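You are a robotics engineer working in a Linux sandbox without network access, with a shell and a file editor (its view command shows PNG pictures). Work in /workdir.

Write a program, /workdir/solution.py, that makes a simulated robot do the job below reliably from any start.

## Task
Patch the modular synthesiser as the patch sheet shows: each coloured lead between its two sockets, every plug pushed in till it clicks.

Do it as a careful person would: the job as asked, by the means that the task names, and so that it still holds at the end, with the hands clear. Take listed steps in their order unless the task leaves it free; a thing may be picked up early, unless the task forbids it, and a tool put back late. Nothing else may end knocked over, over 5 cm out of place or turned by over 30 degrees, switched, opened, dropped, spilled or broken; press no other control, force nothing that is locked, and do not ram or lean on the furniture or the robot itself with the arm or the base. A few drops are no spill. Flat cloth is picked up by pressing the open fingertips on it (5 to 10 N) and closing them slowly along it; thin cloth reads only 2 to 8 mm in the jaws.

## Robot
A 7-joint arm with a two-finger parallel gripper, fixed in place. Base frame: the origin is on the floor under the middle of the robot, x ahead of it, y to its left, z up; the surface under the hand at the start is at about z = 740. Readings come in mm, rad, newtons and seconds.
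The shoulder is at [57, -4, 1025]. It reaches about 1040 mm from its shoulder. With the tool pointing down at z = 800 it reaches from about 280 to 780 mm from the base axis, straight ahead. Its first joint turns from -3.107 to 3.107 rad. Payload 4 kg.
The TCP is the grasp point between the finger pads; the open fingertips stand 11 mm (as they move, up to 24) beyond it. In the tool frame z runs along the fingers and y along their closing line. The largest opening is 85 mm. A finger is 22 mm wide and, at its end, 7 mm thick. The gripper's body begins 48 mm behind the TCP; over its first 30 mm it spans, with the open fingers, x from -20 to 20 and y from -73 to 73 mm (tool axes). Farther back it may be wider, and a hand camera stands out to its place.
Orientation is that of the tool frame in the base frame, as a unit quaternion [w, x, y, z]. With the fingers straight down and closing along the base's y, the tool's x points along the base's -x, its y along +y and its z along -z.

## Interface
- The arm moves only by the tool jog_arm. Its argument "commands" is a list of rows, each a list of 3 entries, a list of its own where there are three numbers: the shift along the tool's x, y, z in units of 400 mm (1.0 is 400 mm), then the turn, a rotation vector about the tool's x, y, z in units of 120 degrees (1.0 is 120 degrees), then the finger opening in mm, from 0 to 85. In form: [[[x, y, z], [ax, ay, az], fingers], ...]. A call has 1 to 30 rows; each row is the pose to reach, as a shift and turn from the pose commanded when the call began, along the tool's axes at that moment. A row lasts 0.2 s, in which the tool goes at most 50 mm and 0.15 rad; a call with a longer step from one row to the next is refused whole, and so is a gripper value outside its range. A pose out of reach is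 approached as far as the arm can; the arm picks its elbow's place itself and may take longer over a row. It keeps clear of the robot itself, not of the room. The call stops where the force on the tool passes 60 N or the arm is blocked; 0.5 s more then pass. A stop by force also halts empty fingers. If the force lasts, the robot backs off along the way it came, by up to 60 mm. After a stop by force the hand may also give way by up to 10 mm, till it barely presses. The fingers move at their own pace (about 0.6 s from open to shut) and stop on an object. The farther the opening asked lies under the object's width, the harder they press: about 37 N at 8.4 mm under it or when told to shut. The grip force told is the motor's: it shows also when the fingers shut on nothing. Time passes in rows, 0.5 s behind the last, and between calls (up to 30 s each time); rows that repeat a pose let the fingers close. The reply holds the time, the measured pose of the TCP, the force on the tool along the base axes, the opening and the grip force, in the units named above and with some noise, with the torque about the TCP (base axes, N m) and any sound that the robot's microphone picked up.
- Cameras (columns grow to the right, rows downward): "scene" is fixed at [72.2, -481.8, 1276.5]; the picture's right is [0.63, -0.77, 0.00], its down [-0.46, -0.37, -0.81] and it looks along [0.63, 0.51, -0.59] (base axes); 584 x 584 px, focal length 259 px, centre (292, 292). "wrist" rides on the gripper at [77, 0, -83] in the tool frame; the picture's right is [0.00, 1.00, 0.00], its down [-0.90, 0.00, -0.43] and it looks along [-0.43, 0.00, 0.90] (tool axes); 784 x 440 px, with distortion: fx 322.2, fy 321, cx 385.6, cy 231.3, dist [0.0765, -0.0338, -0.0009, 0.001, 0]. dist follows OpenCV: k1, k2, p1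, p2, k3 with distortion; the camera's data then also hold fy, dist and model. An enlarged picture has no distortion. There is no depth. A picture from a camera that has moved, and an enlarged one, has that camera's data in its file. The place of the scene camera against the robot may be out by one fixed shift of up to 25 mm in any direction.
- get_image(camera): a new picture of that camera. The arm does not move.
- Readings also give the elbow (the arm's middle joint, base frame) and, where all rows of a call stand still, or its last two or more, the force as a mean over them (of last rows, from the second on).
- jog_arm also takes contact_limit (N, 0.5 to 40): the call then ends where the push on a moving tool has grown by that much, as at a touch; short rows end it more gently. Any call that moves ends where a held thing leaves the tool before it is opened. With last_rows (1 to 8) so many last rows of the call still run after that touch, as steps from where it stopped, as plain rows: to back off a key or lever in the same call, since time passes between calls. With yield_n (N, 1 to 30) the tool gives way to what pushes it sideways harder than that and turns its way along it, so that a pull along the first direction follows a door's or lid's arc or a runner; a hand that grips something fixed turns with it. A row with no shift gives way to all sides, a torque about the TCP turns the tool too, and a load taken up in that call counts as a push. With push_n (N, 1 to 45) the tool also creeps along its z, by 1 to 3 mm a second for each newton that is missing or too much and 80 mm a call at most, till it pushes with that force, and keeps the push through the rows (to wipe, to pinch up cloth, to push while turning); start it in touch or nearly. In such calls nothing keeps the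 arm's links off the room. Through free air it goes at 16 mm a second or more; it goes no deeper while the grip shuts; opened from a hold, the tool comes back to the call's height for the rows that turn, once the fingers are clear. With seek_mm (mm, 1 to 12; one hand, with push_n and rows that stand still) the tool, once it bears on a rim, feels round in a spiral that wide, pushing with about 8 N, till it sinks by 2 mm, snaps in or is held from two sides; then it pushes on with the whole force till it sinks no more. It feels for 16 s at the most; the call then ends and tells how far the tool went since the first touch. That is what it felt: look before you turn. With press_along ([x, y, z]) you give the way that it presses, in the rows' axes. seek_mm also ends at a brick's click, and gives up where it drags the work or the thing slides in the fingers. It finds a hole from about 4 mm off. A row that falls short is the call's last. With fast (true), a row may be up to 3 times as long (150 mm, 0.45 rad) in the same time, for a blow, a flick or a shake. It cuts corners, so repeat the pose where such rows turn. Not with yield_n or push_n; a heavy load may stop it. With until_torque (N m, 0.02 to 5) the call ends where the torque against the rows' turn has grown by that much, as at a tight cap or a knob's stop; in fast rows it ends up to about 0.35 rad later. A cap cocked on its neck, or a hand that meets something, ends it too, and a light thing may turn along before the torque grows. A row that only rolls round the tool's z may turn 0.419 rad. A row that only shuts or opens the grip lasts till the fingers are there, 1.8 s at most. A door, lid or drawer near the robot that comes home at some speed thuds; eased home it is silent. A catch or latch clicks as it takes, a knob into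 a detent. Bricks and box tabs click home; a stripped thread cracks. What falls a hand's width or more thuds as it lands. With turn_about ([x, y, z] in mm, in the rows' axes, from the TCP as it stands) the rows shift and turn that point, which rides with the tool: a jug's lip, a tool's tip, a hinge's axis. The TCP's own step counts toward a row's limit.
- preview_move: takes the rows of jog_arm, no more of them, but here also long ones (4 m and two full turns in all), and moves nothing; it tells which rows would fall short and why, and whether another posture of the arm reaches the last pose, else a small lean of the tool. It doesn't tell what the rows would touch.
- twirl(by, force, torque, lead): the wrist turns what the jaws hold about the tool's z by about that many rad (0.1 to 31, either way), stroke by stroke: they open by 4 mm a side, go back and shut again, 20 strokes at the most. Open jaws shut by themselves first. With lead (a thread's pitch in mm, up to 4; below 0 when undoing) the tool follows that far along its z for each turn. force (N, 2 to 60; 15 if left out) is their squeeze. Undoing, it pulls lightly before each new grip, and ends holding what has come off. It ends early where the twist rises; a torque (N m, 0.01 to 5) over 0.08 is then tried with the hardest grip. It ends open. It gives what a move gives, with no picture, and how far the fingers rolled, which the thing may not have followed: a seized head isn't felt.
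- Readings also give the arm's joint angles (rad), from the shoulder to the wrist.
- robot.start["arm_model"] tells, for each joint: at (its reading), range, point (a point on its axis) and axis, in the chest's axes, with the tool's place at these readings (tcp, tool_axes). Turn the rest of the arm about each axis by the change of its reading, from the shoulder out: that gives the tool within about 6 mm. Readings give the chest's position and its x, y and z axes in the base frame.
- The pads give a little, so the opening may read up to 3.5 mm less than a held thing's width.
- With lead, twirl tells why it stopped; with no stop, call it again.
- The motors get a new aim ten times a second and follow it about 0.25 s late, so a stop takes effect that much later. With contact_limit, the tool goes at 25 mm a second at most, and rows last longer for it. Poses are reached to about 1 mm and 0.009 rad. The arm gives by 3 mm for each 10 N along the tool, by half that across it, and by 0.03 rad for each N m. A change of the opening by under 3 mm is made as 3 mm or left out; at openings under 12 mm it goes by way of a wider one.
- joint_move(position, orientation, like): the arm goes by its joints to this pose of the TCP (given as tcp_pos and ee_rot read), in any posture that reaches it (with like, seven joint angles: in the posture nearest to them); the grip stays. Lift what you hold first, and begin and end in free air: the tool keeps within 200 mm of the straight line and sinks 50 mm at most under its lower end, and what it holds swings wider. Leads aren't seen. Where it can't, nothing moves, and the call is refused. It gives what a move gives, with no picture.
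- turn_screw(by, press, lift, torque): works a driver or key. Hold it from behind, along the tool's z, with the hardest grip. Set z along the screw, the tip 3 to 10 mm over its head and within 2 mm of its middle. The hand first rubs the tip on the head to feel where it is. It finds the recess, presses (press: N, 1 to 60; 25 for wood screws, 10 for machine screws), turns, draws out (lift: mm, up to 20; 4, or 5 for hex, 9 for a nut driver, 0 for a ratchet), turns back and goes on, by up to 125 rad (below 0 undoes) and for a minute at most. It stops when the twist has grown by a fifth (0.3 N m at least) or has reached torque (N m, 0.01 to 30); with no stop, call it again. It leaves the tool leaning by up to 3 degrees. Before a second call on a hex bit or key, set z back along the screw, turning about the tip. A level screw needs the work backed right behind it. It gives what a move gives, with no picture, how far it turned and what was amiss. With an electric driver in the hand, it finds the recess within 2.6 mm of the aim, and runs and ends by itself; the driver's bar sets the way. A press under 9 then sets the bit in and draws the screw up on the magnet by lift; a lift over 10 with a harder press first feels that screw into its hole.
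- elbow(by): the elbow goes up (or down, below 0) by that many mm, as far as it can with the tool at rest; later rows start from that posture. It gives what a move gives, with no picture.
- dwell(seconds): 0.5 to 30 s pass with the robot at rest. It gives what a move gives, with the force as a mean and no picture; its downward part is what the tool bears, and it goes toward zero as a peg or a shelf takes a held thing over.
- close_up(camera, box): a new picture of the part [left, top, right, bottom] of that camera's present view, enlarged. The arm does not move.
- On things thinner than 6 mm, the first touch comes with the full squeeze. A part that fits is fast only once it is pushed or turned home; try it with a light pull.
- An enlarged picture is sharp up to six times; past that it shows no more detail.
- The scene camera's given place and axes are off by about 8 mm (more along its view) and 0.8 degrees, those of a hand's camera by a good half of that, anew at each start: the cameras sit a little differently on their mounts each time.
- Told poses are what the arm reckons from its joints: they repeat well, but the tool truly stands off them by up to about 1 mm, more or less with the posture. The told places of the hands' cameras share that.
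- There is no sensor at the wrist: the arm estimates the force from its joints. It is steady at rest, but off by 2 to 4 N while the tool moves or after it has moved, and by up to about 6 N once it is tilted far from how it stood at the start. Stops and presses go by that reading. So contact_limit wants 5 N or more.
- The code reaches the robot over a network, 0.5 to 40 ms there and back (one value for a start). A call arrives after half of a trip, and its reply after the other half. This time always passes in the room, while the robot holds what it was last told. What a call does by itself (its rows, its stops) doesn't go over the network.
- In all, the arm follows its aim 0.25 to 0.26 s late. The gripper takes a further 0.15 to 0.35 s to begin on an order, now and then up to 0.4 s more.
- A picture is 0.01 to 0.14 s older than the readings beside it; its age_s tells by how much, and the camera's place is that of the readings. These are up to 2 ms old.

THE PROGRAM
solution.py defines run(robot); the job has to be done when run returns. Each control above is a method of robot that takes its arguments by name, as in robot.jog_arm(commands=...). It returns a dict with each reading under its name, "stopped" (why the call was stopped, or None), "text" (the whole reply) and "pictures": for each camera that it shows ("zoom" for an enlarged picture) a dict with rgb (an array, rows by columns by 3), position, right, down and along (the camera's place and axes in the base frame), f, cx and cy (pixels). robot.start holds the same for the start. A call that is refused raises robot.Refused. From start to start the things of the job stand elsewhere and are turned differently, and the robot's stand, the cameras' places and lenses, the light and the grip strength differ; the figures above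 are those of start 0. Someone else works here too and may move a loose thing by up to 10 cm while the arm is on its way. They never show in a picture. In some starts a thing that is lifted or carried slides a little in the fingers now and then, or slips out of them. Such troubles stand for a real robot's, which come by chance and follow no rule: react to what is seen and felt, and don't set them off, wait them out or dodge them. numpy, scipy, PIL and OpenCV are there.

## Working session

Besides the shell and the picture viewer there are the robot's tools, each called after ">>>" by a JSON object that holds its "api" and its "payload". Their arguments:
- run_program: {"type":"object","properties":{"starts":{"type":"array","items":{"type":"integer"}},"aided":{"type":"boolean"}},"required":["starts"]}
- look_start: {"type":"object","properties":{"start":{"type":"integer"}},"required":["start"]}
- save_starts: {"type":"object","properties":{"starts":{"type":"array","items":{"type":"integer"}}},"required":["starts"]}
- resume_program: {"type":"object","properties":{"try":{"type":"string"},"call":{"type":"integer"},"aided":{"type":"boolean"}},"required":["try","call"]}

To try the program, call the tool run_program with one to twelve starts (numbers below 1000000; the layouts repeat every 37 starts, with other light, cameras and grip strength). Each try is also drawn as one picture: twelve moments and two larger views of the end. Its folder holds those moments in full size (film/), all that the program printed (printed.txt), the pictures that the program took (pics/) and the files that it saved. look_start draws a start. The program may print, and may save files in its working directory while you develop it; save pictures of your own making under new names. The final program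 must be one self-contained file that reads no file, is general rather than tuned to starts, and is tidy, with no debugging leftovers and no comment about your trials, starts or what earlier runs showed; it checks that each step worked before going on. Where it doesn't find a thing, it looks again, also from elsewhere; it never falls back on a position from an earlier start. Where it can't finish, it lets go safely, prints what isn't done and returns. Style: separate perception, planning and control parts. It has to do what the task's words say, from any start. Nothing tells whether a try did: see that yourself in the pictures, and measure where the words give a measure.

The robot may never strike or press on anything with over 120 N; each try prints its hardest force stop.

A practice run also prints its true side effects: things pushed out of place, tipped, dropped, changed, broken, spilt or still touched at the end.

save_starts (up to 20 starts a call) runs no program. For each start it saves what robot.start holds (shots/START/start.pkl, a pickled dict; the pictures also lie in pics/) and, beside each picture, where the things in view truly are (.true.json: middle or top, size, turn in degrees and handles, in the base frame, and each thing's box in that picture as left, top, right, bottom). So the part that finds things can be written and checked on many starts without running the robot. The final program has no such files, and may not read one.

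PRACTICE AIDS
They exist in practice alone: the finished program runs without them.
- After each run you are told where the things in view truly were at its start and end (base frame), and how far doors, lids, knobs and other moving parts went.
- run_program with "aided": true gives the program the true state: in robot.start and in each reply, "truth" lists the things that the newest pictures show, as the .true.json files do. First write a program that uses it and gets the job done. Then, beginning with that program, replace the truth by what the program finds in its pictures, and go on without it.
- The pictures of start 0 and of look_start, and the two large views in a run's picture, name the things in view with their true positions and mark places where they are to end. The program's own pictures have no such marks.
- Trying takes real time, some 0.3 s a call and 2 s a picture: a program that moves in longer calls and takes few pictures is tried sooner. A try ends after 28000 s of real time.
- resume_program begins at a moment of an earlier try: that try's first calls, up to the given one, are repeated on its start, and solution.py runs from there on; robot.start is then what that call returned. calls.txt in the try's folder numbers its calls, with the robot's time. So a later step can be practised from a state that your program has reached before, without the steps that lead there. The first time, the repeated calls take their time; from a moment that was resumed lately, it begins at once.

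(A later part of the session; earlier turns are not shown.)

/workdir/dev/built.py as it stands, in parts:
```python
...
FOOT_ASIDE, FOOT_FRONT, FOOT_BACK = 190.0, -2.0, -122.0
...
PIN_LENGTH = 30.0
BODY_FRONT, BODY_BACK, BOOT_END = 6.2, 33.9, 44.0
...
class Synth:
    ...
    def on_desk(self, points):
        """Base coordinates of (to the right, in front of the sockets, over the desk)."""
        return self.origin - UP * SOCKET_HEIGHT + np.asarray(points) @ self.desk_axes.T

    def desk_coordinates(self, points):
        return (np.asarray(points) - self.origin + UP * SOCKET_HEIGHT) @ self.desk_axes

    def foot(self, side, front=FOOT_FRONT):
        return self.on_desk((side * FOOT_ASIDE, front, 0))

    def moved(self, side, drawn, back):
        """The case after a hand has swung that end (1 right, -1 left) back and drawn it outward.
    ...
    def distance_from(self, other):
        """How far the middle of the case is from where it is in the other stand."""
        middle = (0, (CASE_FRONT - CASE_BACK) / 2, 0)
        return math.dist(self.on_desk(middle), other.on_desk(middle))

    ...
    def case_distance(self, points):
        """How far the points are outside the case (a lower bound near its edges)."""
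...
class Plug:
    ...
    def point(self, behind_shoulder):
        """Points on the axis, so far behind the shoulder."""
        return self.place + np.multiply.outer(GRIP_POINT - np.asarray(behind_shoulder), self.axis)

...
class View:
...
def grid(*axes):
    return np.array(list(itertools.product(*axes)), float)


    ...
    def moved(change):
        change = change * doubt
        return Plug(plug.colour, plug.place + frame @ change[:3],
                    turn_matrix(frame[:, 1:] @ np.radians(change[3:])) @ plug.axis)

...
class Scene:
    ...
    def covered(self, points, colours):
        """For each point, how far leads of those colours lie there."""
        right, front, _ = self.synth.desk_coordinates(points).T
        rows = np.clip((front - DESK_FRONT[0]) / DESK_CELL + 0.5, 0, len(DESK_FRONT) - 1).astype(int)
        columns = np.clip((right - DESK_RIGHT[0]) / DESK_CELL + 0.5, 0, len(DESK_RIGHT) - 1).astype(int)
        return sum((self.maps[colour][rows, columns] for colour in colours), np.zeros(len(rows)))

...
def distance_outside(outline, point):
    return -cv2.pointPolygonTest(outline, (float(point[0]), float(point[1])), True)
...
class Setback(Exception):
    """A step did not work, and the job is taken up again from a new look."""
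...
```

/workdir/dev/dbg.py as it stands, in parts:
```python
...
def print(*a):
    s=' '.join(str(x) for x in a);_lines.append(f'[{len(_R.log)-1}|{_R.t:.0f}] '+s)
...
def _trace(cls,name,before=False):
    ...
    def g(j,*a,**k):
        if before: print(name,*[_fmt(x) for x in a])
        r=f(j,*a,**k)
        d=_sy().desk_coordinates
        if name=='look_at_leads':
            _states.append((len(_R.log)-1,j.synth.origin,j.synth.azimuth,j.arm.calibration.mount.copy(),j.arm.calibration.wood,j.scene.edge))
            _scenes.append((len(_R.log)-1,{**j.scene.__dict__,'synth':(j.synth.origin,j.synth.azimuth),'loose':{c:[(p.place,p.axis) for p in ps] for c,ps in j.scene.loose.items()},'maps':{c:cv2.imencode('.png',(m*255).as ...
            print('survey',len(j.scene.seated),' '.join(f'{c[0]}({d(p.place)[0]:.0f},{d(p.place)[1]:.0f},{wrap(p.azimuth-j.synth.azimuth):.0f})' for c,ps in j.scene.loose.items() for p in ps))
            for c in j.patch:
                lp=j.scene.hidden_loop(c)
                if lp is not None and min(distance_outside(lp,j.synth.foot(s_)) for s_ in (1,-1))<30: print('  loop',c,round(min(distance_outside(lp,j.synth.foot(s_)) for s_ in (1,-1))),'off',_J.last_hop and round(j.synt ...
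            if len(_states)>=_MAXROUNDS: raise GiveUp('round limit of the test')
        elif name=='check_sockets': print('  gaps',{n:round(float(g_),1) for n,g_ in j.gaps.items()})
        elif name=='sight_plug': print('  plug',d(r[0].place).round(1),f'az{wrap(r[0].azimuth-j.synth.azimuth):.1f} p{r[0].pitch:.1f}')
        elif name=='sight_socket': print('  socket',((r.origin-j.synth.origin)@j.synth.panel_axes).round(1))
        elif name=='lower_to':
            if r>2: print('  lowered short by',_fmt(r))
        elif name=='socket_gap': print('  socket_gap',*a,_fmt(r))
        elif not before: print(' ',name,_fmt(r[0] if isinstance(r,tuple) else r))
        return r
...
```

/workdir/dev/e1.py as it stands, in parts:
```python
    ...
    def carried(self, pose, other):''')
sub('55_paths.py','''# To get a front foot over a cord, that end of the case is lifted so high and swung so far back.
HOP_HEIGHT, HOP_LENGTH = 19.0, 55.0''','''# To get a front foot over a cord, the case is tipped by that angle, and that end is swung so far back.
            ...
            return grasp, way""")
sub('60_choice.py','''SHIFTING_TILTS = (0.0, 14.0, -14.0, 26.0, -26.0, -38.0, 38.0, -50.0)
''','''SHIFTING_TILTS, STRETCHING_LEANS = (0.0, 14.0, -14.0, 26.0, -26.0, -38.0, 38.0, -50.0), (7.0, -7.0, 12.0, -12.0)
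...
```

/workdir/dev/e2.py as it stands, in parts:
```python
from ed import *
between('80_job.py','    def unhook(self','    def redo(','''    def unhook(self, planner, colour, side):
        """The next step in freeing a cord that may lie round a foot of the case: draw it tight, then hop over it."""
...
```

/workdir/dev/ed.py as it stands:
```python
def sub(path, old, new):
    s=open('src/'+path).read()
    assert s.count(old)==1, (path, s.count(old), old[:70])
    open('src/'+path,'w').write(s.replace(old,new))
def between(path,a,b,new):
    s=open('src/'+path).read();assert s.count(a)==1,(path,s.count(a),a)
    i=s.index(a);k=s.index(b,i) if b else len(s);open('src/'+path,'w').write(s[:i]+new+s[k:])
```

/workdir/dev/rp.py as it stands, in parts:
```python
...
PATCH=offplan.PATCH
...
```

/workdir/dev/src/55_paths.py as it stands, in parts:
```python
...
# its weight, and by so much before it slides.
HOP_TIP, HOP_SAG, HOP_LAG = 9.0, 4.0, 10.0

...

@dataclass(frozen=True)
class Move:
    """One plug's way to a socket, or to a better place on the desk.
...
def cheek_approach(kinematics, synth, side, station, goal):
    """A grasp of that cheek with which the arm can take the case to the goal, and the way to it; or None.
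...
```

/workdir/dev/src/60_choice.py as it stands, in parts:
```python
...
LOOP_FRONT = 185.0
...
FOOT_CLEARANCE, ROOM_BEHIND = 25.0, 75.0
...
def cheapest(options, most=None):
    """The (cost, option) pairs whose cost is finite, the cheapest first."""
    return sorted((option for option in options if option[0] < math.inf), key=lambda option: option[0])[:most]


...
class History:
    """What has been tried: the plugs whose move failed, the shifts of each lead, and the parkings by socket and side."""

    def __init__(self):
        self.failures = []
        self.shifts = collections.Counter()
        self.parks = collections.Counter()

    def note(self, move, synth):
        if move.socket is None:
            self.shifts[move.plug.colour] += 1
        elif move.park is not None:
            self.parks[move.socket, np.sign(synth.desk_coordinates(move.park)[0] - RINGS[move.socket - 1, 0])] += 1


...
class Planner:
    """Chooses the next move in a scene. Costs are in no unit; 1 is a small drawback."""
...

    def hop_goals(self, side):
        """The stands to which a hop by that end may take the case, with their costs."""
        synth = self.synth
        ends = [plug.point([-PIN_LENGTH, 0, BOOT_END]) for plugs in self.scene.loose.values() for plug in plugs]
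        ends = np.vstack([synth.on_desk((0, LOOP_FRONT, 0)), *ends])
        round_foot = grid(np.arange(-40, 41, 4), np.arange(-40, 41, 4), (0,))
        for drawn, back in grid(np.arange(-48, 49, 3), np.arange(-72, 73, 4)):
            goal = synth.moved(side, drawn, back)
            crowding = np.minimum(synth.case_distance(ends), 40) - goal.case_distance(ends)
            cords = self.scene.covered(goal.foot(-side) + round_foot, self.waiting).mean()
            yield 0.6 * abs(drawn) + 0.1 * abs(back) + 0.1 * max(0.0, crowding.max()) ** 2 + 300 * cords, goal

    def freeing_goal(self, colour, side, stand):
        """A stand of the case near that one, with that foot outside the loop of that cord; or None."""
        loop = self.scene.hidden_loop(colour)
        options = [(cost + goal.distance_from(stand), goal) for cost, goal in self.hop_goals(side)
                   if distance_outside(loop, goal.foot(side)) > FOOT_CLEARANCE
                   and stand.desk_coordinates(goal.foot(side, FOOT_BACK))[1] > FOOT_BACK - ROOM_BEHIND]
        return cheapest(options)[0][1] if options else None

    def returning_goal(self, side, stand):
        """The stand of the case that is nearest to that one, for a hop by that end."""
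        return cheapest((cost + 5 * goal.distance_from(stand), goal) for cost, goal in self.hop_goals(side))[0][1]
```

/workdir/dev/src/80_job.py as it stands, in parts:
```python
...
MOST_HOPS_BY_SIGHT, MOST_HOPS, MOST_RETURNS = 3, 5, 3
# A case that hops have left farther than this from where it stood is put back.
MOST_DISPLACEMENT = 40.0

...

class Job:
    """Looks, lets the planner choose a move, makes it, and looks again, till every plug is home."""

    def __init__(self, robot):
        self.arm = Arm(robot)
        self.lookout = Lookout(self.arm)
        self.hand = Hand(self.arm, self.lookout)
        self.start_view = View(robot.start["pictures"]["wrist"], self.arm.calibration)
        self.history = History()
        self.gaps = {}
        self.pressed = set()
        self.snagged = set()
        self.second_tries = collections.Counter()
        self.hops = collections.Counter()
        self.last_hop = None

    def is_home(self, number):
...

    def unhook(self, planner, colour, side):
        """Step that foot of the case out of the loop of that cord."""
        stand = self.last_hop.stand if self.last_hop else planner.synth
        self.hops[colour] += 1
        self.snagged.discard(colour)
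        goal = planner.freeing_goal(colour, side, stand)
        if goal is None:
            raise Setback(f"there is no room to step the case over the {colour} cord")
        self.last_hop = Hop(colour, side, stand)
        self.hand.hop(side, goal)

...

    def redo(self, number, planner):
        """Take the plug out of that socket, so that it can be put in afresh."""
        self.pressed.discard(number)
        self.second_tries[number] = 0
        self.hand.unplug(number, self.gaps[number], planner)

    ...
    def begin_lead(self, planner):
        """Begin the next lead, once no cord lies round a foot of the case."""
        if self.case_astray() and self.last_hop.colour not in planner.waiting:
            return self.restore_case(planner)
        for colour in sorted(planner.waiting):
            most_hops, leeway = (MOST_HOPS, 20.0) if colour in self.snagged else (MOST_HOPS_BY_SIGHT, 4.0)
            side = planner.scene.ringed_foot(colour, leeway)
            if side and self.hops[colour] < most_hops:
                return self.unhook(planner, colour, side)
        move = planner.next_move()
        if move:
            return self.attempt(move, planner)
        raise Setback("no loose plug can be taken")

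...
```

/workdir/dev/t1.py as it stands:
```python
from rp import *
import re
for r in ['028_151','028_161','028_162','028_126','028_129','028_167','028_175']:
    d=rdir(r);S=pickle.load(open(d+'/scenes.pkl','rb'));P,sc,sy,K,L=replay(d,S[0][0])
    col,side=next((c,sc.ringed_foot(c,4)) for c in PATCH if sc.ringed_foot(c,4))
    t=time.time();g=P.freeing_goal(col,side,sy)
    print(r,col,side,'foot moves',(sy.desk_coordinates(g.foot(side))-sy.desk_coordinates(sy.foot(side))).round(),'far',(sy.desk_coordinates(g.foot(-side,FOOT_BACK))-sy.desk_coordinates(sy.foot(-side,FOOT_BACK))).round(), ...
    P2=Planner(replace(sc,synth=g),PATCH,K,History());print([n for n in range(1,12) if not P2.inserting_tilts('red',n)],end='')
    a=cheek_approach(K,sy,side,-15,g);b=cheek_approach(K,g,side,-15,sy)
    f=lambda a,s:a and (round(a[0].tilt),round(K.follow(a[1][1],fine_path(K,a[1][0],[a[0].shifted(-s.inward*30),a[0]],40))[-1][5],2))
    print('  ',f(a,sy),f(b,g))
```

```bash
cd /workdir/dev; python - <<'E'
from ed import *
between('60_choice.py','    def hop_goals','','''    def hop_goals(self, side):
        """The stands to which a hop by that end may take the case, with their costs.

        The inner finger has only the cheek's narrow lip to bear on, so pushing is better than drawing.
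        """
        synth = self.synth
        ends = [plug.point([-PIN_LENGTH, 0, BOOT_END]) for plugs in self.scene.loose.values() for plug in plugs]
        ends = np.vstack([synth.on_desk((0, LOOP_FRONT, 0)), *ends])
        loops = [loop for loop in map(self.scene.hidden_loop, self.waiting) if loop is not None]
        round_foot = grid(np.arange(-40, 41, 4), np.arange(-40, 41, 4), (0,))
        for drawn, back in grid(np.arange(-66, 49, 3), np.arange(-72, 73, 4)):
            goal = synth.moved(side, drawn, back)
            if all(distance_outside(loop, goal.foot(side)) > FOOT_CLEARANCE for loop in loops):
                effort = max(-0.3 * drawn, (1.5 + 2 * self.history.case_slips) * drawn) + 0.1 * abs(back)
                crowding = np.minimum(synth.case_distance(ends), 40) - goal.case_distance(ends)
                cords = self.scene.covered(goal.foot(-side) + round_foot, self.waiting).mean()
                yield effort + 0.1 * max(0.0, crowding.max()) ** 2 + 300 * cords, goal

    def best_hop(self, sides, stand, weight):
        """The (side, goal) of a hop that leaves that foot free of cords, and the case near that stand; or None."""
        options = [(cost + weight * goal.distance_from(stand), (side, goal))
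                   for side in sides for cost, goal in self.hop_goals(side)
                   if stand.desk_coordinates(goal.foot(side, FOOT_BACK))[1] > FOOT_BACK - ROOM_BEHIND]
        return cheapest(options)[0][1] if options else None
''')
sub('60_choice.py','''    """What has been tried: the plugs whose move failed, the shifts of each lead, and the parkings by socket and side."""

    def __init__(self):
        self.failures = []
''','''    """What has been tried: the plugs and hops that failed, each lead's shifts, and the parkings by socket and side."""

    def __init__(self):
        self.failures = []
        self.case_slips = 0
''')
between('80_job.py','@dataclass\nclass Hop:','class Job:','')
sub('80_job.py','''        self.last_hop = None
''','''        self.returns = 0
        self.stand = None
''')
between('80_job.py','    def unhook(','    def redo(','''    def hop(self, planner, sides, weight):
        """Move the case by one of those ends; the weight tells how much it matters that it stays near its stand."""
        self.stand = self.stand or planner.synth
        hop = planner.best_hop(sides, self.stand, weight)
        if hop is None:
            raise Setback("there is no room to move the case")
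        try:
            self.hand.hop(*hop)
        except Setback:
            self.history.case_slips += 1
            raise

    def unhook(self, planner, colour, side):
        """Step that foot of the case out of the loop of that cord."""
        self.hops[colour] += 1
        self.snagged.discard(colour)
        self.hop(planner, [side], 1.0)

    def case_astray(self):
        """Whether hops have left the case out of place, and it is yet to be put back."""
        return (self.stand is not None and self.returns < MOST_RETURNS
                and self.lookout.synth.distance_from(self.stand) > MOST_DISPLACEMENT)

    def restore_case(self, planner):
        self.returns += 1
        self.hop(planner, [1, -1], 4.0)

''')
sub('80_job.py','if self.case_astray() and self.last_hop.colour not in planner.waiting:','if self.case_astray() and planner.waiting.isdisjoint(self.hops):')
sub('80_job.py','MOST_DISPLACEMENT = 40.0','MOST_DISPLACEMENT = 42.0')
sub('55_paths.py','HOP_TIP, HOP_SAG, HOP_LAG = 9.0, 4.0, 10.0','HOP_TIP, HOP_SAG, HOP_LAG = 9.0, 4.0, 7.0')
E
sed -i 's/_J.last_hop and round(j.synth.distance_from(_J.last_hop.stand))/_J.stand and round(j.synth.distance_from(_J.stand))/' dbg.py
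python - <<'E'
s=open('/workdir/dev/t1.py').read()
s=s.replace("g=P.freeing_goal(col,side,sy)","g=P.best_hop([side],sy,1.0)[1]")
s=s.replace("    print('  ',f(a,sy),f(b,g))","    P3=Planner(replace(sc,synth=g,loose={**sc.loose,col:[]},seated={n:col for n in PATCH[col]}),PATCH,K,History());h=P3.best_hop([1,-1],sy,4.0);b=cheek_approach(K,g,h[0],40 if h[0]<0 and col=='red' else -15,h[1]);print('  ',f(a,sy),'back',h[0],round(h[1].distance_from(sy)),f(b,g))")
s=s.replace("round(K.follow","float(round(K.follow").replace("[-1][5],2))","[-1][5],2)))")
open('/workdir/dev/t1.py','w').write(s)
E
./mk.sh; python t1.py
```

```text
2654 ../solution.py
028_151 green -1 foot moves [-14. -61.   0.] far [0. 0. 0.] middle 31 0.4 []   (-55, 0.99) back -1 0 (18, 0.68)
028_161 green -1 foot moves [-14. -57.   0.] far [0. 0. 0.] middle 29 0.2 []   (-42, -0.84) back -1 0 (-55, -1.0)
028_162 red 1 foot moves [-34.  31.   0.] far [-19.  -8.   0.] middle 29 0.2 []   (5, 0.71) back -1 2 (55, -0.98)
028_126 green -1 foot moves [-16. -74.   0.] far [0. 0. 0.] middle 38 0.2 []   (55, -0.95) back -1 0 (18, 0.7)
028_129 red 1 foot moves [-46.  22.   0.] far [-33. -13.   0.] middle 40 0.2 []   (5, 0.56) back -1 1 (-55, -1.02)
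028_167 green -1 foot moves [56. 14.  0.] far [ 45. -18.   0.] middle 50 0.1 []   (18, 0.53) back 1 1 (18, 0.55)
028_175 green -1 foot moves [-13. -53.   0.] far [0. 0. 0.] middle 27 0.4 []Traceback (most recent call last):
  File "/workdir/dev/t1.py", line 11, in <module>
    P3=Planner(replace(sc,synth=g,loose={**sc.loose,col:[]},seated={n:col for n in PATCH[col]}),PATCH,K,History());h=P3.best_hop([1,-1],sy,4.0);b=cheek_approach(K,g,h[0],40 if h[0]<0 and col=='red' else -15,h[1]);print('  ',f(a,sy),'back',h[0],round(h[1].distance_from(sy)),f(b,g))
                                                                                                                                                                                                                                ~^^^^^^
  File "/workdir/dev/t1.py", line 10, in <lambda>
    f=lambda a,s:a and (round(a[0].tilt),float(round(K.follow(a[1][1],fine_path(K,a[1][0],[a[0].shifted(-s.inward*30),a[0]],40))[-1][5],2)))
                                                     ~~~~~~~~~~~~~~~~~~~~~~~~~~~~~~~~~~~~~~~~~~~~~~~~~~~~~~~~~~~~~~~~~~~~~~~~~~~^^^^
TypeError: 'NoneType' object is not subscriptable
```

>>> {"api": "run_program", "payload": {"starts": [188,198,162,163,129,167,212,209,210,215,217,218], "aided": true}}

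```text
start 188: the program ran to its end; ended at 1086 s after 376 calls; force stops 0; side effects: none; picture: runs/033_start188/film.png
truly, at the start (base frame, mm): red synthesiser lead middle [680.0, 204.0, 743.0]; red synthesiser plug middle [560.0, 191.0, 747.0], turned -73.0 degrees; red synthesiser plug middle [574.0, 148.0, 747.0], turned -73.0 degrees; yellow synthesiser lead middle [240.0, 710.0, 743.0]; yellow synthesiser plug middle [108.0, 685.0, 747.0], turned -69.0 degrees; yellow synthesiser plug middle [124.0, 642.0, 747.0], turned -69.0 degrees; blue synthesiser lead middle [410.0, 376.0, 743.0]; blue synthesiser plug middle [407.0, 255.0, 747.0], turned 10.0 degrees; blue synthesiser plug middle [452.0, 263.0, 747.0], turned 10.0 degrees; green synthesiser lead middle [322.0, 526.0, 743.0]; green synthesiser plug middle [217.0, 467.0, 747.0], turned -50.0 degrees; green synthesiser plug middle [246.0, 432.0, 747.0], turned -50.0 degrees; purple synthesiser lead middle [844.0, 129.0, 743.0]; purple synthesiser plug middle [723.0, 122.0, 747.0], turned -76.0 degrees; purple synthesiser plug middle [734.0, 78.0, 747.0], turned -76.0 degrees
truly, at the end (base frame, mm): red synthesiser lead middle [335.0, 484.0, 826.0]; red synthesiser plug middle [458.0, 512.0, 800.0], turned 143.0 degrees; red synthesiser plug middle [354.0, 612.0, 800.0], turned 165.0 degrees; yellow synthesiser lead middle [393.0, 445.0, 831.0]; yellow synthesiser plug middle [380.0, 587.0, 800.0], turned 108.0 degrees; yellow synthesiser plug middle [536.0, 438.0, 800.0], turned 143.0 degrees; blue synthesiser lead middle [380.0, 436.0, 822.0]; blue synthesiser plug middle [484.0, 487.0, 800.0], turned 108.0 degrees; blue synthesiser plug middle [432.0, 537.0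, 800.0], turned 133.0 degrees; green synthesiser lead middle [472.0, 348.0, 824.0]; green synthesiser plug middle [587.0, 388.0, 800.0], turned 108.0 degrees; green synthesiser plug middle [510.0, 463.0, 800.0], turned 140.0 degrees; purple synthesiser lead middle [509.0, 311.0, 831.0]; purple synthesiser plug middle [614.0, 363.0, 800.0], turned 106.0 degrees; purple synthesiser plug middle [561.0, 412.0, 801.0], turned 134.0 degrees; modular synthesiser middle [543.0, 523.0, 804.0], turned -44.0 degrees
[376|1086] Patched: red 1 to 5, yellow 2 to 8, blue 4 to 6, green 7 to 10, purple 9 to 11 | setbacks 0 | real 1231

start 198: the program ran to its end; ended at 1051 s after 341 calls; force stops 0; side effects: none; picture: runs/033_start198/film.png
truly, at the start (base frame, mm): red synthesiser lead middle [472.0, -318.0, 743.0]; red synthesiser plug middle [353.0, -306.0, 747.0], turned -84.0 degrees; red synthesiser plug middle [357.0, -352.0, 747.0], turned -84.0 degrees; yellow synthesiser lead middle [530.0, 324.0, 743.0]; yellow synthesiser plug middle [414.0, 394.0, 747.0], turned -112.0 degrees; yellow synthesiser plug middle [397.0, 352.0, 747.0], turned -112.0 degrees; blue synthesiser lead middle [356.0, -56.0, 743.0]; blue synthesiser plug middle [287.0, -155.0, 747.0], turned -24.0 degrees; blue synthesiser plug middle [329.0, -173.0, 747.0], turned -24.0 degrees; green synthesiser lead middle [455.0, 157.0, 743.0]; green synthesiser plug middle [347.0, 210.0, 747.0], turned -105.0 degrees; green synthesiser plug middle [335.0, 165.0, 747.0], turned -105.0 degrees; purple synthesiser lead middle [517.0, -472.0, 743.0]; purple synthesiser plug middle [397.0, -454.0, 747.0], turned -88.0 degrees; purple synthesiser plug middle [399.0, -500.0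, 747.0], turned -88.0 degrees; modular synthesiser middle [529.0, -55.0, 804.0], turned -99.0 degrees
truly, at the end (base frame, mm): red synthesiser lead middle [428.0, 117.0, 825.0]; red synthesiser plug middle [509.0, 22.0, 800.0], turned 75.0 degrees; red synthesiser plug middle [551.0, 159.0, 800.0], turned 103.0 degrees; yellow synthesiser lead middle [420.0, 49.0, 833.0]; yellow synthesiser plug middle [541.0, 125.0, 800.0], turned 80.0 degrees; yellow synthesiser plug middle [477.0, -82.0, 800.0], turned 103.0 degrees; blue synthesiser lead middle [412.0, 52.0, 814.0]; blue synthesiser plug middle [519.0, 56.0, 800.0], turned 77.0 degrees; blue synthesiser plug middle [498.0, -13.0, 800.0], turned 135.0 degrees; green synthesiser lead middle [369.0, -66.0, 824.0]; green synthesiser plug middle [456.0, -150.0, 800.0], turned 46.0 degrees; green synthesiser plug middle [488.0, -47.0, 800.0], turned 79.0 degrees; purple synthesiser lead middle [352.0, -115.0, 831.0]; purple synthesiser plug middle [445.0, -185.0, 800.0], turned 46.0 degrees; purple synthesiser plug middle [466.0, -116.0, 800.0], turned 70.0 degrees; modular synthesiser middle [557.0, -50.0, 804.0], turned -107.0 degrees
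[341|1051] Patched: red 1 to 5, yellow 2 to 8, blue 4 to 6, green 7 to 10, purple 9 to 11 | setbacks 0 | real 1175

start 162: the program ran to its end; ended at 401 s after 140 calls; force stops 0; side effects: synth red a is still touched; synth red lead is still touched; picture: runs/033_start162/film.png
truly, at the start (base frame, mm): red synthesiser lead middle [432.0, 294.0, 743.0]; red synthesiser plug middle [337.0, 221.0, 747.0], turned -41.0 degrees; red synthesiser plug middle [372.0, 191.0, 747.0], turned -41.0 degrees; yellow synthesiser lead middle [40.0, 786.0, 743.0]; yellow synthesiser plug middle [-86.0, 736.0, 747.0], turned -59.0 degrees; yellow synthesiser plug middle [-62.0, 697.0, 747.0], turned -59.0 degrees; blue synthesiser lead middle [156.0, 403.0, 743.0]; blue synthesiser plug middle [247.0, 324.0, 747.0], turned 60.0 degrees; blue synthesiser plug middle [270.0, 363.0, 747.0], turned 60.0 degrees; green synthesiser lead middle [202.0, 710.0, 743.0]; green synthesiser plug middle [83.0, 690.0, 747.0], turned -70.0 degrees; green synthesiser plug middle [99.0, 647.0, 747.0], turned -70.0 degrees; purple synthesiser lead middle [634.0, 294.0, 743.0]; purple synthesiser plug middle [591.0, 181.0, 747.0], turned -10.0 degrees; purple synthesiser plug middle [636.0, 173.0, 747.0], turned -10.0 degrees; modular synthesiser middle [330.0, 484.0, 804.0], turned -43.0 degrees
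truly, at the end (base frame, mm): red synthesiser lead middle [97.0, 517.0, 857.0]; red synthesiser plug middle [83.0, 562.0, 832.0], turned 119.0 degrees; red synthesiser plug middle [218.0, 489.0, 800.0], turned 131.0 degrees; yellow synthesiser lead middle [40.0, 786.0, 743.0]; yellow synthesiser plug middle [-86.0, 736.0, 747.0], turned -59.0 degrees; yellow synthesiser plug middle [-62.0, 697.0, 747.0], turned -59.0 degrees; blue synthesiser lead middle [139.0, 414.0, 813.0]; blue synthesiser plug middle [241.0, 461.0, 800.0], turned 131.0 degrees; blue synthesiser plug middle [194.0, 516.0, 800.0], turned 160.0 degrees; green synthesiser plug middle [83.0, 690.0, 747.0], turned -70.0 degrees; green synthesiser plug middle [99.0, 648.0, 749.0], turned -68.0 degrees; purple synthesiser lead middle [634.0, 294.0, 743.0]; purple synthesiser plug middle [591.0, 181.0, 747.0], turned -10.0 degrees; purple synthesiser plug middle [636.0, 173.0, 747.0], turned -10.0 degrees; modular synthesiser middle [304.0, 491.0, 804.0], turned -49.0 degrees
~~~~~~~~~~~~~~~~~~~~~~~^^^^^^^^^^^^^^
  File "solution.py", line 2627, in g
    elif name=='sight_socket': print('  socket',((r.origin-j.synth.origin)@j.synth.panel_axes).round(1))
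                                                  ^^^^^^^^
AttributeError: 'NoneType' object has no attribute 'origin'
 | setbacks 0 | real 573

start 163: the program ran to its end; ended at 1026 s after 356 calls; force stops 0; side effects: none; picture: runs/033_start163/film.png
truly, at the start (base frame, mm): red synthesiser lead middle [664.0, 218.0, 746.0]; red synthesiser plug middle [548.0, 177.0, 747.0], turned -60.0 degrees; red synthesiser plug middle [581.0, 134.0, 747.0], turned -55.0 degrees; yellow synthesiser lead middle [84.0, 689.0, 743.0]; blue synthesiser lead middle [170.0, 346.0, 743.0]; blue synthesiser plug middle [285.0, 312.0, 747.0], turned 84.0 degrees; blue synthesiser plug middle [290.0, 357.0, 747.0], turned 84.0 degrees; green synthesiser lead middle [218.0, 524.0, 743.0]; purple synthesiser lead middle [657.0, 191.0, 744.0]; purple synthesiser plug middle [612.0, 80.0, 747.0], turned -12.0 degrees; purple synthesiser plug middle [651.0, 72.0, 747.0], turned -10.0 degrees; modular synthesiser middle [427.0, 433.0, 804.0], turned -47.0 degrees
truly, at the end (base frame, mm): red synthesiser lead middle [241.0, 472.0, 824.0]; red synthesiser plug middle [279.0, 592.0, 800.0], turned 63.0 degrees; red synthesiser plug middle [358.0, 473.0, 800.0], turned 115.0 degrees; yellow synthesiser lead middle [263.0, 425.0, 827.0]; yellow synthesiser plug middle [299.0, 562.0, 800.0], turned 125.0 degrees; yellow synthesiser plug middle [418.0, 382.0, 801.0], turned 151.0 degrees; blue synthesiser lead middle [259.0, 442.0, 830.0]; blue synthesiser plug middle [378.0, 442.0, 800.0], turned 97.0 degrees; blue synthesiser plug middle [339.0, 503.0, 801.0], turned 125.0 degrees; green synthesiser lead middle [337.0, 309.0, 823.0]; green synthesiser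 plug middle [457.0, 322.0, 800.0], turned 96.0 degrees; green synthesiser plug middle [398.0, 412.0, 800.0], turned 125.0 degrees; purple synthesiser lead middle [369.0, 270.0, 831.0]; purple synthesiser plug middle [477.0, 292.0, 800.0], turned 12.0 degrees; purple synthesiser plug middle [438.0, 352.0, 800.0], turned -50.0 degrees; modular synthesiser middle [444.0, 464.0, 804.0], turned -57.0 degrees
[356|1026] Patched: red 1 to 5, yellow 2 to 8, blue 4 to 6, green 7 to 10, purple 9 to 11 | setbacks 0 | real 1182

start 129: the program ran to its end; ended at 1436 s after 469 calls; force stops 0; side effects: none; picture: runs/033_start129/film.png
truly, at the start (base frame, mm): red synthesiser lead middle [423.0, -238.0, 743.0]; red synthesiser plug middle [304.0, -229.0, 747.0], turned -83.0 degrees; red synthesiser plug middle [309.0, -274.0, 747.0], turned -83.0 degrees; yellow synthesiser lead middle [552.0, 409.0, 743.0]; yellow synthesiser plug middle [420.0, 381.0, 747.0], turned -68.0 degrees; yellow synthesiser plug middle [437.0, 338.0, 747.0], turned -68.0 degrees; blue synthesiser lead middle [306.0, -27.0, 743.0]; blue synthesiser plug middle [308.0, -148.0, 747.0], turned 12.0 degrees; blue synthesiser plug middle [353.0, -138.0, 747.0], turned 12.0 degrees; green synthesiser lead middle [442.0, 197.0, 743.0]; green synthesiser plug middle [350.0, 223.0, 747.0], turned -123.0 degrees; green synthesiser plug middle [324.0, 185.0, 747.0], turned -123.0 degrees; purple synthesiser lead middle [432.0, -430.0, 743.0]; purple synthesiser plug middle [311.0, -428.0, 747.0], turned -80.0 degrees; purple synthesiser plug middle [320.0, -473.0, 747.0], turned -80.0 degrees; modular synthesiser middle [520.0, -55.0, 804.0], turned -98.0 degrees
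truly, at the end (base frame, mm): red synthesiser lead middle [460.0, 148.0, 820.0]; red synthesiser plug middle [504.0, 183.0, 800.0], turned -91.0 degrees; red synthesiser plug middle [470.0, 44.0, 800.0], turned 84.0 degrees; yellow synthesiser lead middle [379.0, 66.0, 828.0]; yellow synthesiser plug middle [496.0, 148.0, 800.0], turned 50.0 degrees; yellow synthesiser plug middle [444.0, -61.0, 800.0], turned 81.0 degrees; blue synthesiser lead middle [418.0, 108.0, 818.0]; blue synthesiser plug middle [479.0, 79.0, 800.0], turned -39.0 degrees; blue synthesiser plug middle [462.0, 9.0, 800.0], turned 72.0 degrees; green synthesiser lead middle [349.0, -50.0, 818.0]; green synthesiser plug middle [453.0, -26.0, 800.0], turned 68.0 degrees; green synthesiser plug middle [427.0, -131.0, 800.0], turned 74.0 degrees; purple synthesiser lead middle [321.0, -104.0, 830.0]; purple synthesiser plug middle [418.0, -166.0, 801.0], turned 46.0 degrees; purple synthesiser plug middle [436.0, -96.0, 800.0], turned 82.0 degrees; modular synthesiser middle [522.0, -25.0, 804.0], turned -104.0 degrees
[468|1436] Patched: red 1 to 5, yellow 2 to 8, blue 4 to 6, green 7 to 10, purple 9 to 11 | setbacks 2 | real 1558

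start 167: the program ran to its end; ended at 1512 s after 497 calls; force stops 0; side effects: none; picture: runs/033_start167/film.png
truly, at the start (base frame, mm): red synthesiser lead middle [635.0, -193.0, 743.0]; red synthesiser plug middle [515.0, -201.0, 747.0], turned -75.0 degrees; red synthesiser plug middle [527.0, -245.0, 747.0], turned -75.0 degrees; yellow synthesiser lead middle [572.0, 433.0, 743.0]; yellow synthesiser plug middle [437.0, 438.0, 747.0], turned -82.0 degrees; yellow synthesiser plug middle [443.0, 392.0, 747.0], turned -82.0 degrees; blue synthesiser lead middle [504.0, 63.0, 743.0]; blue synthesiser plug middle [438.0, -38.0, 747.0], turned -22.0 degrees; blue synthesiser plug middle [480.0, -55.0, 747.0], turned -22.0 degrees; green synthesiser lead middle [620.0, 229.0, 743.0]; green synthesiser plug middle [500.0, 240.0, 747.0], turned -84.0 degrees; green synthesiser plug middle [505.0, 194.0, 747.0], turned -84.0 degrees; purple synthesiser lead middle [670.0, -430.0, 743.0]; purple synthesiser plug middle [571.0, -361.0, 747.0], turned -114.0 degrees; purple synthesiser plug middle [552.0, -403.0, 747.0], turned -114.0 degrees; modular synthesiser middle [679.0, 44.0, 804.0], turned -90.0 degrees
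truly, at the end (base frame, mm): red synthesiser lead middle [567.0, 100.0, 834.0]; red synthesiser plug middle [627.0, 64.0, 800.0], turned 60.0 degrees; red synthesiser plug middle [627.0, 209.0, 800.0], turned 89.0 degrees; yellow synthesiser lead middle [533.0, 65.0, 835.0]; yellow synthesiser plug middle [627.0, 172.0, 800.0], turned 98.0 degrees; yellow synthesiser plug middle [627.0, -43.0, 801.0], turned 116.0 degrees; blue synthesiser lead middle [519.0, 52.0, 834.0]; blue synthesiser plug middle [627.0, 29.0, 800.0], turned 63.0 degrees; blue synthesiser plug middle [627.0, 101.0, 800.0], turned 96.0 degrees; green synthesiser lead middle [537.0, -42.0, 827.0]; green synthesiser plug middle [627.0, -115.0, 800.0], turned 78.0 degrees; green synthesiser plug middle [627.0, -7.0, 800.0], turned 153.0 degrees; purple synthesiser lead middle [519.0, -113.0, 817.0]; purple synthesiser plug middle [627.0, -151.0, 800.0], turned 60.0 degrees; purple synthesiser plug middle [627.0, -79.0, 800.0], turned 90.0 degrees; modular synthesiser middle [694.0, 11.0, 804.0], turned -90.0 degrees
[497|1512] Patched: red 1 to 5, yellow 2 to 8, blue 4 to 6, green 7 to 10, purple 9 to 11 | setbacks 4 | real 1589

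start 212: the program ran to its end; ended at 1062 s after 363 calls; force stops 0; side effects: none; picture: runs/033_start212/film.png
truly, at the start (base frame, mm): red synthesiser lead middle [583.0, 166.0, 743.0]; red synthesiser plug middle [463.0, 160.0, 747.0], turned -76.0 degrees; red synthesiser plug middle [474.0, 116.0, 747.0], turned -76.0 degrees; yellow synthesiser lead middle [124.0, 642.0, 743.0]; yellow synthesiser plug middle [16.0, 561.0, 747.0], turned -44.0 degrees; yellow synthesiser plug middle [49.0, 529.0, 747.0], turned -44.0 degrees; blue synthesiser lead middle [353.0, 330.0, 743.0]; blue synthesiser plug middle [352.0, 209.0, 747.0], turned 10.0 degrees; blue synthesiser plug middle [397.0, 217.0, 747.0], turned 10.0 degrees; green synthesiser lead middle [250.0, 471.0, 743.0]; green synthesiser plug middle [131.0, 453.0, 747.0], turned -70.0 degrees; green synthesiser plug middle [146.0, 409.0, 747.0], turned -70.0 degrees; purple synthesiser lead middle [807.0, 87.0, 743.0]; purple synthesiser plug middle [699.0, 33.0, 747.0], turned -53.0 degrees; purple synthesiser plug middle [727.0, -4.0, 747.0], turned -53.0 degrees; modular synthesiser middle [464.0, 445.0, 804.0], turned -28.0 degrees
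truly, at the end (base frame, mm): red synthesiser lead middle [267.0, 406.0, 828.0]; red synthesiser plug middle [385.0, 450.0, 800.0], turned 144.0 degrees; red synthesiser plug middle [269.0, 535.0, 800.0], turned 171.0 degrees; yellow synthesiser lead middle [331.0, 375.0, 834.0]; yellow synthesiser plug middle [298.0, 513.0, 800.0], turned 151.0 degrees; yellow synthesiser plug middle [473.0, 386.0, 800.0], turned 174.0 degrees; blue synthesiser lead middle [319.0, 362.0, 825.0]; blue synthesiser plug middle [414.0, 429.0, 800.0], turned 116.0 degrees; blue synthesiser plug middle [356.0, 471.0, 800.0], turned 151.0 degrees; green synthesiser lead middle [421.0, 290.0, 826.0]; green synthesiser plug middle [531.0, 344.0, 800.0], turned 114.0 degrees; green synthesiser plug middle [443.0, 408.0, 800.0], turned 137.0 degrees; purple synthesiser lead middle [470.0, 261.0, 825.0]; purple synthesiser plug middle [502.0, 365.0, 800.0], turned 142.0 degrees; purple synthesiser plug middle [560.0, 323.0, 800.0], turned -153.0 degrees; modular synthesiser middle [468.0, 472.0, 804.0], turned -36.0 degrees
[362|1062] Patched: red 1 to 5, yellow 2 to 8, blue 4 to 6, green 7 to 10, purple 9 to 11 | setbacks 1 | real 1197

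start 209: the program ran to its end; ended at 1618 s after 530 calls; force stops 0; side effects: none; picture: runs/033_start209/film.png
truly, at the start (base frame, mm): red synthesiser lead middle [532.0, -141.0, 743.0]; red synthesiser plug middle [414.0, -158.0, 747.0], turned -71.0 degrees; red synthesiser plug middle [429.0, -201.0, 747.0], turned -71.0 degrees; yellow synthesiser lead middle [438.0, 522.0, 743.0]; yellow synthesiser plug middle [319.0, 586.0, 747.0], turned -108.0 degrees; yellow synthesiser plug middle [304.0, 542.0, 747.0], turned -108.0 degrees; blue synthesiser lead middle [245.0, 87.0, 742.0]; blue synthesiser plug middle [277.0, -30.0, 747.0], turned 27.0 degrees; blue synthesiser plug middle [318.0, -8.0, 747.0], turned 27.0 degrees; green synthesiser lead middle [521.0, 437.0, 743.0]; green synthesiser plug middle [408.0, 479.0, 747.0], turned -99.0 degrees; green synthesiser plug middle [401.0, 433.0, 747.0], turned -99.0 degrees; purple synthesiser lead middle [550.0, -372.0, 743.0]; purple synthesiser plug middle [448.0, -307.0, 747.0], turned -112.0 degrees; purple synthesiser plug middle [431.0, -350.0, 747.0], turned -112.0 degrees
truly, at the end (base frame, mm): red synthesiser lead middle [323.0, 228.0, 820.0]; red synthesiser plug middle [402.0, 310.0, 800.0], turned 36.0 degrees; red synthesiser plug middle [428.0, 169.0, 800.0], turned 93.0 degrees; yellow synthesiser lead middle [334.0, 154.0, 826.0]; yellow synthesiser plug middle [409.0, 275.0, 800.0], turned 79.0 degrees; yellow synthesiser plug middle [448.0, 63.0, 800.0], turned 95.0 degrees; blue synthesiser lead middle [326.0, 152.0, 822.0]; blue synthesiser plug middle [422.0, 204.0, 800.0], turned 92.0 degrees; blue synthesiser plug middle [434.0, 133.0,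 800.0], turned -69.0 degrees; green synthesiser lead middle [354.0, 24.0, 830.0]; green synthesiser plug middle [441.0, 98.0, 800.0], turned 102.0 degrees; green synthesiser plug middle [460.0, -8.0, 800.0], turned 164.0 degrees; purple synthesiser lead middle [353.0, -25.0, 829.0]; purple synthesiser plug middle [467.0, -44.0, 800.0], turned 71.0 degrees; purple synthesiser plug middle [454.0, 27.0, 800.0], turned 100.0 degrees; modular synthesiser middle [504.0, 128.0, 804.0], turned -80.0 degrees
[530|1618] Patched: red 1 to 5, yellow 2 to 8, blue 4 to 6, green 7 to 10, purple 9 to 11 | setbacks 2 | real 1614

start 210: the program ran to its end; ended at 1194 s after 371 calls; force stops 0; side effects: none; picture: runs/033_start210/film.png
truly, at the start (base frame, mm): red synthesiser lead middle [567.0, -209.0, 743.0]; red synthesiser plug middle [448.0, -190.0, 747.0], turned -88.0 degrees; red synthesiser plug middle [450.0, -236.0, 747.0], turned -88.0 degrees; yellow synthesiser lead middle [514.0, 444.0, 743.0]; yellow synthesiser plug middle [388.0, 493.0, 747.0], turned -102.0 degrees; yellow synthesiser plug middle [379.0, 448.0, 747.0], turned -102.0 degrees; blue synthesiser lead middle [372.0, 145.0, 743.0]; blue synthesiser plug middle [334.0, 31.0, 747.0], turned -7.0 degrees; blue synthesiser plug middle [380.0, 25.0, 747.0], turned -7.0 degrees; green synthesiser lead middle [419.0, 323.0, 743.0]; green synthesiser plug middle [299.0, 324.0, 747.0], turned -80.0 degrees; green synthesiser plug middle [307.0, 279.0, 747.0], turned -80.0 degrees; purple synthesiser lead middle [564.0, -383.0, 743.0]; purple synthesiser plug middle [449.0, -348.0, 747.0], turned -96.0 degrees; purple synthesiser plug middle [444.0, -393.0, 747.0], turned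 -96.0 degrees; modular synthesiser middle [531.0, 83.0, 804.0], turned -81.0 degrees
truly, at the end (base frame, mm): red synthesiser lead middle [342.0, 165.0, 828.0]; red synthesiser plug middle [422.0, 261.0, 800.0], turned 38.0 degrees; red synthesiser plug middle [450.0, 120.0, 800.0], turned 106.0 degrees; yellow synthesiser lead middle [346.0, 113.0, 837.0]; yellow synthesiser plug middle [429.0, 226.0, 800.0], turned 108.0 degrees; yellow synthesiser plug middle [471.0, 14.0, 800.0], turned 130.0 degrees; blue synthesiser lead middle [346.0, 132.0, 825.0]; blue synthesiser plug middle [457.0, 85.0, 800.0], turned 106.0 degrees; blue synthesiser plug middle [443.0, 156.0, 800.0], turned 131.0 degrees; green synthesiser lead middle [399.0, 21.0, 816.0]; green synthesiser plug middle [484.0, -56.0, 800.0], turned 108.0 degrees; green synthesiser plug middle [464.0, 50.0, 800.0], turned -146.0 degrees; purple synthesiser lead middle [377.0, -77.0, 830.0]; purple synthesiser plug middle [491.0, -92.0, 800.0], turned 72.0 degrees; purple synthesiser plug middle [478.0, -21.0, 800.0], turned 107.0 degrees; modular synthesiser middle [526.0, 80.0, 804.0], turned -79.0 degrees
[371|1194] Patched: red 1 to 5, yellow 2 to 8, blue 4 to 6, green 7 to 10, purple 9 to 11 | setbacks 1 | real 1283

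start 215: the program ran to its end; ended at 1169 s after 385 calls; force stops 0; side effects: none; picture: runs/033_start215/film.png
truly, at the start (base frame, mm): red synthesiser lead middle [521.0, -272.0, 745.0]; red synthesiser plug middle [401.0, -261.0, 747.0], turned -84.0 degrees; red synthesiser plug middle [408.0, -307.0, 747.0], turned -84.0 degrees; yellow synthesiser lead middle [537.0, 396.0, 743.0]; yellow synthesiser plug middle [413.0, 451.0, 747.0], turned -104.0 degrees; yellow synthesiser plug middle [402.0, 407.0, 747.0], turned -104.0 degrees; blue synthesiser lead middle [297.0, -35.0, 743.0]; blue synthesiser plug middle [300.0, -156.0, 747.0], turned 13.0 degrees; blue synthesiser plug middle [345.0, -146.0, 747.0], turned 13.0 degrees; green synthesiser lead middle [482.0, 163.0, 743.0]; green synthesiser plug middle [365.0, 191.0, 747.0], turned -92.0 degrees; green synthesiser plug middle [363.0, 145.0, 747.0], turned -92.0 degrees; purple synthesiser lead middle [423.0, -302.0, 743.0]; purple synthesiser plug middle [304.0, -283.0, 747.0], turned -88.0 degrees; purple synthesiser plug middle [305.0, -329.0, 747.0], turned -88.0 degrees
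truly, at the end (base frame, mm): red synthesiser lead middle [438.0, 143.0, 835.0]; red synthesiser plug middle [548.0, 202.0, 800.0], turned 17.0 degrees; red synthesiser plug middle [523.0, 61.0, 800.0], turned 77.0 degrees; yellow synthesiser lead middle [423.0, 93.0, 839.0]; yellow synthesiser plug middle [542.0, 167.0, 800.0], turned 80.0 degrees; yellow synthesiser plug middle [504.0, -46.0, 801.0], turned 108.0 degrees; blue synthesiser lead middle [432.0, 112.0, 839.0]; blue synthesiser plug middle [517.0, 25.0, 800.0], turned 53.0 degrees; blue synthesiser plug middle [529.0, 96.0, 801.0], turned 79.0 degrees; green synthesiser lead middle [406.0, -52.0, 817.0]; green synthesiser plug middle [510.0, -10.0, 800.0], turned 84.0 degrees; green synthesiser plug middle [492.0, -117.0, 800.0], turned 108.0 degrees; purple synthesiser lead middle [385.0, -95.0, 829.0]; purple synthesiser plug middle [485.0, -152.0, 800.0], turned 52.0 degrees; purple synthesiser plug middle [498.0, -81.0, 800.0], turned 81.0 degrees; modular synthesiser middle [579.0, -4.0, 804.0], turned -100.0 degrees
[385|1169] Patched: red 1 to 5, yellow 2 to 8, blue 4 to 6, green 7 to 10, purple 9 to 11 | setbacks 1 | real 1311

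start 217: the program ran to its end; ended at 836 s after 311 calls; force stops 0; side effects: none; picture: runs/033_start217/film.png
truly, at the start (base frame, mm): red synthesiser lead middle [643.0, 294.0, 743.0]; red synthesiser plug middle [537.0, 236.0, 747.0], turned -50.0 degrees; red synthesiser plug middle [567.0, 201.0, 747.0], turned -50.0 degrees; yellow synthesiser lead middle [89.0, 745.0, 743.0]; yellow synthesiser plug middle [-45.0, 726.0, 747.0], turned -72.0 degrees; yellow synthesiser plug middle [-31.0, 682.0, 747.0], turned -72.0 degrees; blue synthesiser lead middle [130.0, 404.0, 743.0]; blue synthesiser plug middle [217.0, 320.0, 747.0], turned 57.0 degrees; blue synthesiser plug middle [242.0, 358.0, 747.0], turned 57.0 degrees; green synthesiser lead middle [174.0, 703.0, 743.0]; green synthesiser plug middle [70.0, 642.0, 747.0], turned -48.0 degrees; green synthesiser plug middle [100.0, 607.0, 747.0], turned -48.0 degrees; purple synthesiser lead middle [613.0, 112.0, 743.0]; purple synthesiser plug middle [493.0, 103.0, 747.0], turned -75.0 degrees; purple synthesiser plug middle [505.0, 59.0, 747.0], turned -75.0 degrees; modular synthesiser middle [353.0, 480.0, 804.0], turned -52.0 degrees
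truly, at the end (base frame, mm): red synthesiser lead middle [143.0, 469.0, 827.0]; red synthesiser plug middle [268.0, 481.0, 800.0], turned 135.0 degrees; red synthesiser plug middle [178.0, 594.0, 800.0], turned 157.0 degrees; yellow synthesiser lead middle [186.0, 416.0, 828.0]; yellow synthesiser plug middle [201.0, 565.0, 800.0], turned 102.0 degrees; yellow synthesiser plug middle [335.0, 397.0, 800.0], turned 136.0 degrees; blue synthesiser lead middle [176.0, 423.0, 829.0]; blue synthesiser plug middle [290.0, 453.0, 800.0], turned 129.0 degrees; blue synthesiser plug middle [245.0, 509.0, 800.0], turned 157.0 degrees; green synthesiser lead middle [270.0, 318.0, 820.0]; green synthesiser plug middle [313.0, 425.0, 800.0], turned 137.0 degrees; green synthesiser plug middle [380.0, 340.0, 800.0], turned -168.0 degrees; purple synthesiser lead middle [293.0, 274.0, 829.0]; purple synthesiser plug middle [402.0, 312.0, 800.0], turned 97.0 degrees; purple synthesiser plug middle [357.0, 368.0, 800.0], turned 129.0 degrees; modular synthesiser middle [354.0, 480.0, 804.0], turned -52.0 degrees
[311|836] Patched: red 1 to 5, yellow 2 to 8, blue 4 to 6, green 7 to 10, purple 9 to 11 | setbacks 0 | real 1077

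start 218: the program ran to its end; ended at 1083 s after 357 calls; force stops 0; side effects: none; picture: runs/033_start218/film.png
truly, at the start (base frame, mm): red synthesiser lead middle [504.0, -192.0, 743.0]; red synthesiser plug middle [384.0, -203.0, 747.0], turned -73.0 degrees; red synthesiser plug middle [397.0, -247.0, 747.0], turned -73.0 degrees; yellow synthesiser lead middle [581.0, 443.0, 743.0]; yellow synthesiser plug middle [450.0, 478.0, 747.0], turned -96.0 degrees; yellow synthesiser plug middle [446.0, 433.0, 747.0], turned -96.0 degrees; blue synthesiser lead middle [294.0, 74.0, 743.0]; blue synthesiser plug middle [283.0, -46.0, 747.0], turned 6.0 degrees; blue synthesiser plug middle [329.0, -42.0, 747.0], turned 6.0 degrees; green synthesiser lead middle [458.0, 372.0, 743.0]; green synthesiser plug middle [352.0, 429.0, 747.0], turned -107.0 degrees; green synthesiser plug middle [339.0, 385.0, 747.0], turned -107.0 degrees; purple synthesiser lead middle [487.0, -298.0, 743.0]; purple synthesiser plug middle [374.0, -338.0, 747.0], turned -59.0 degrees; purple synthesiser plug middle [397.0, -378.0, 747.0], turned -59.0 degrees; modular synthesiser middle [538.0, 103.0, 804.0], turned -92.0 degrees
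truly, at the end (base frame, mm): red synthesiser lead middle [370.0, 231.0, 824.0]; red synthesiser plug middle [473.0, 159.0, 800.0], turned 89.0 degrees; red synthesiser plug middle [477.0, 303.0, 800.0], turned 117.0 degrees; yellow synthesiser lead middle [381.0, 163.0, 832.0]; yellow synthesiser plug middle [476.0, 267.0, 800.0], turned 84.0 degrees; yellow synthesiser plug middle [470.0, 51.0, 800.0], turned 119.0 degrees; blue synthesiser lead middle [365.0, 167.0, 819.0]; blue synthesiser plug middle [472.0, 123.0, 800.0], turned 26.0 degrees; blue synthesiser plug middle [474.0, 195.0, 800.0], turned 94.0 degrees; green synthesiser lead middle [375.0, 17.0, 827.0]; green synthesiser plug middle [471.0, 87.0, 800.0], turned 94.0 degrees; green synthesiser plug middle [468.0, -21.0, 800.0], turned 144.0 degrees; purple synthesiser lead middle [360.0, -13.0, 838.0]; purple synthesiser plug middle [467.0, -57.0, 800.0], turned 59.0 degrees; purple synthesiser plug middle [469.0, 15.0, 800.0], turned 92.0 degrees; modular synthesiser middle [539.0, 103.0, 804.0], turned -92.0 degrees
[357|1083] Patched: red 1 to 5, yellow 2 to 8, blue 4 to 6, green 7 to 10, purple 9 to 11 | setbacks 0 | real 1177
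```

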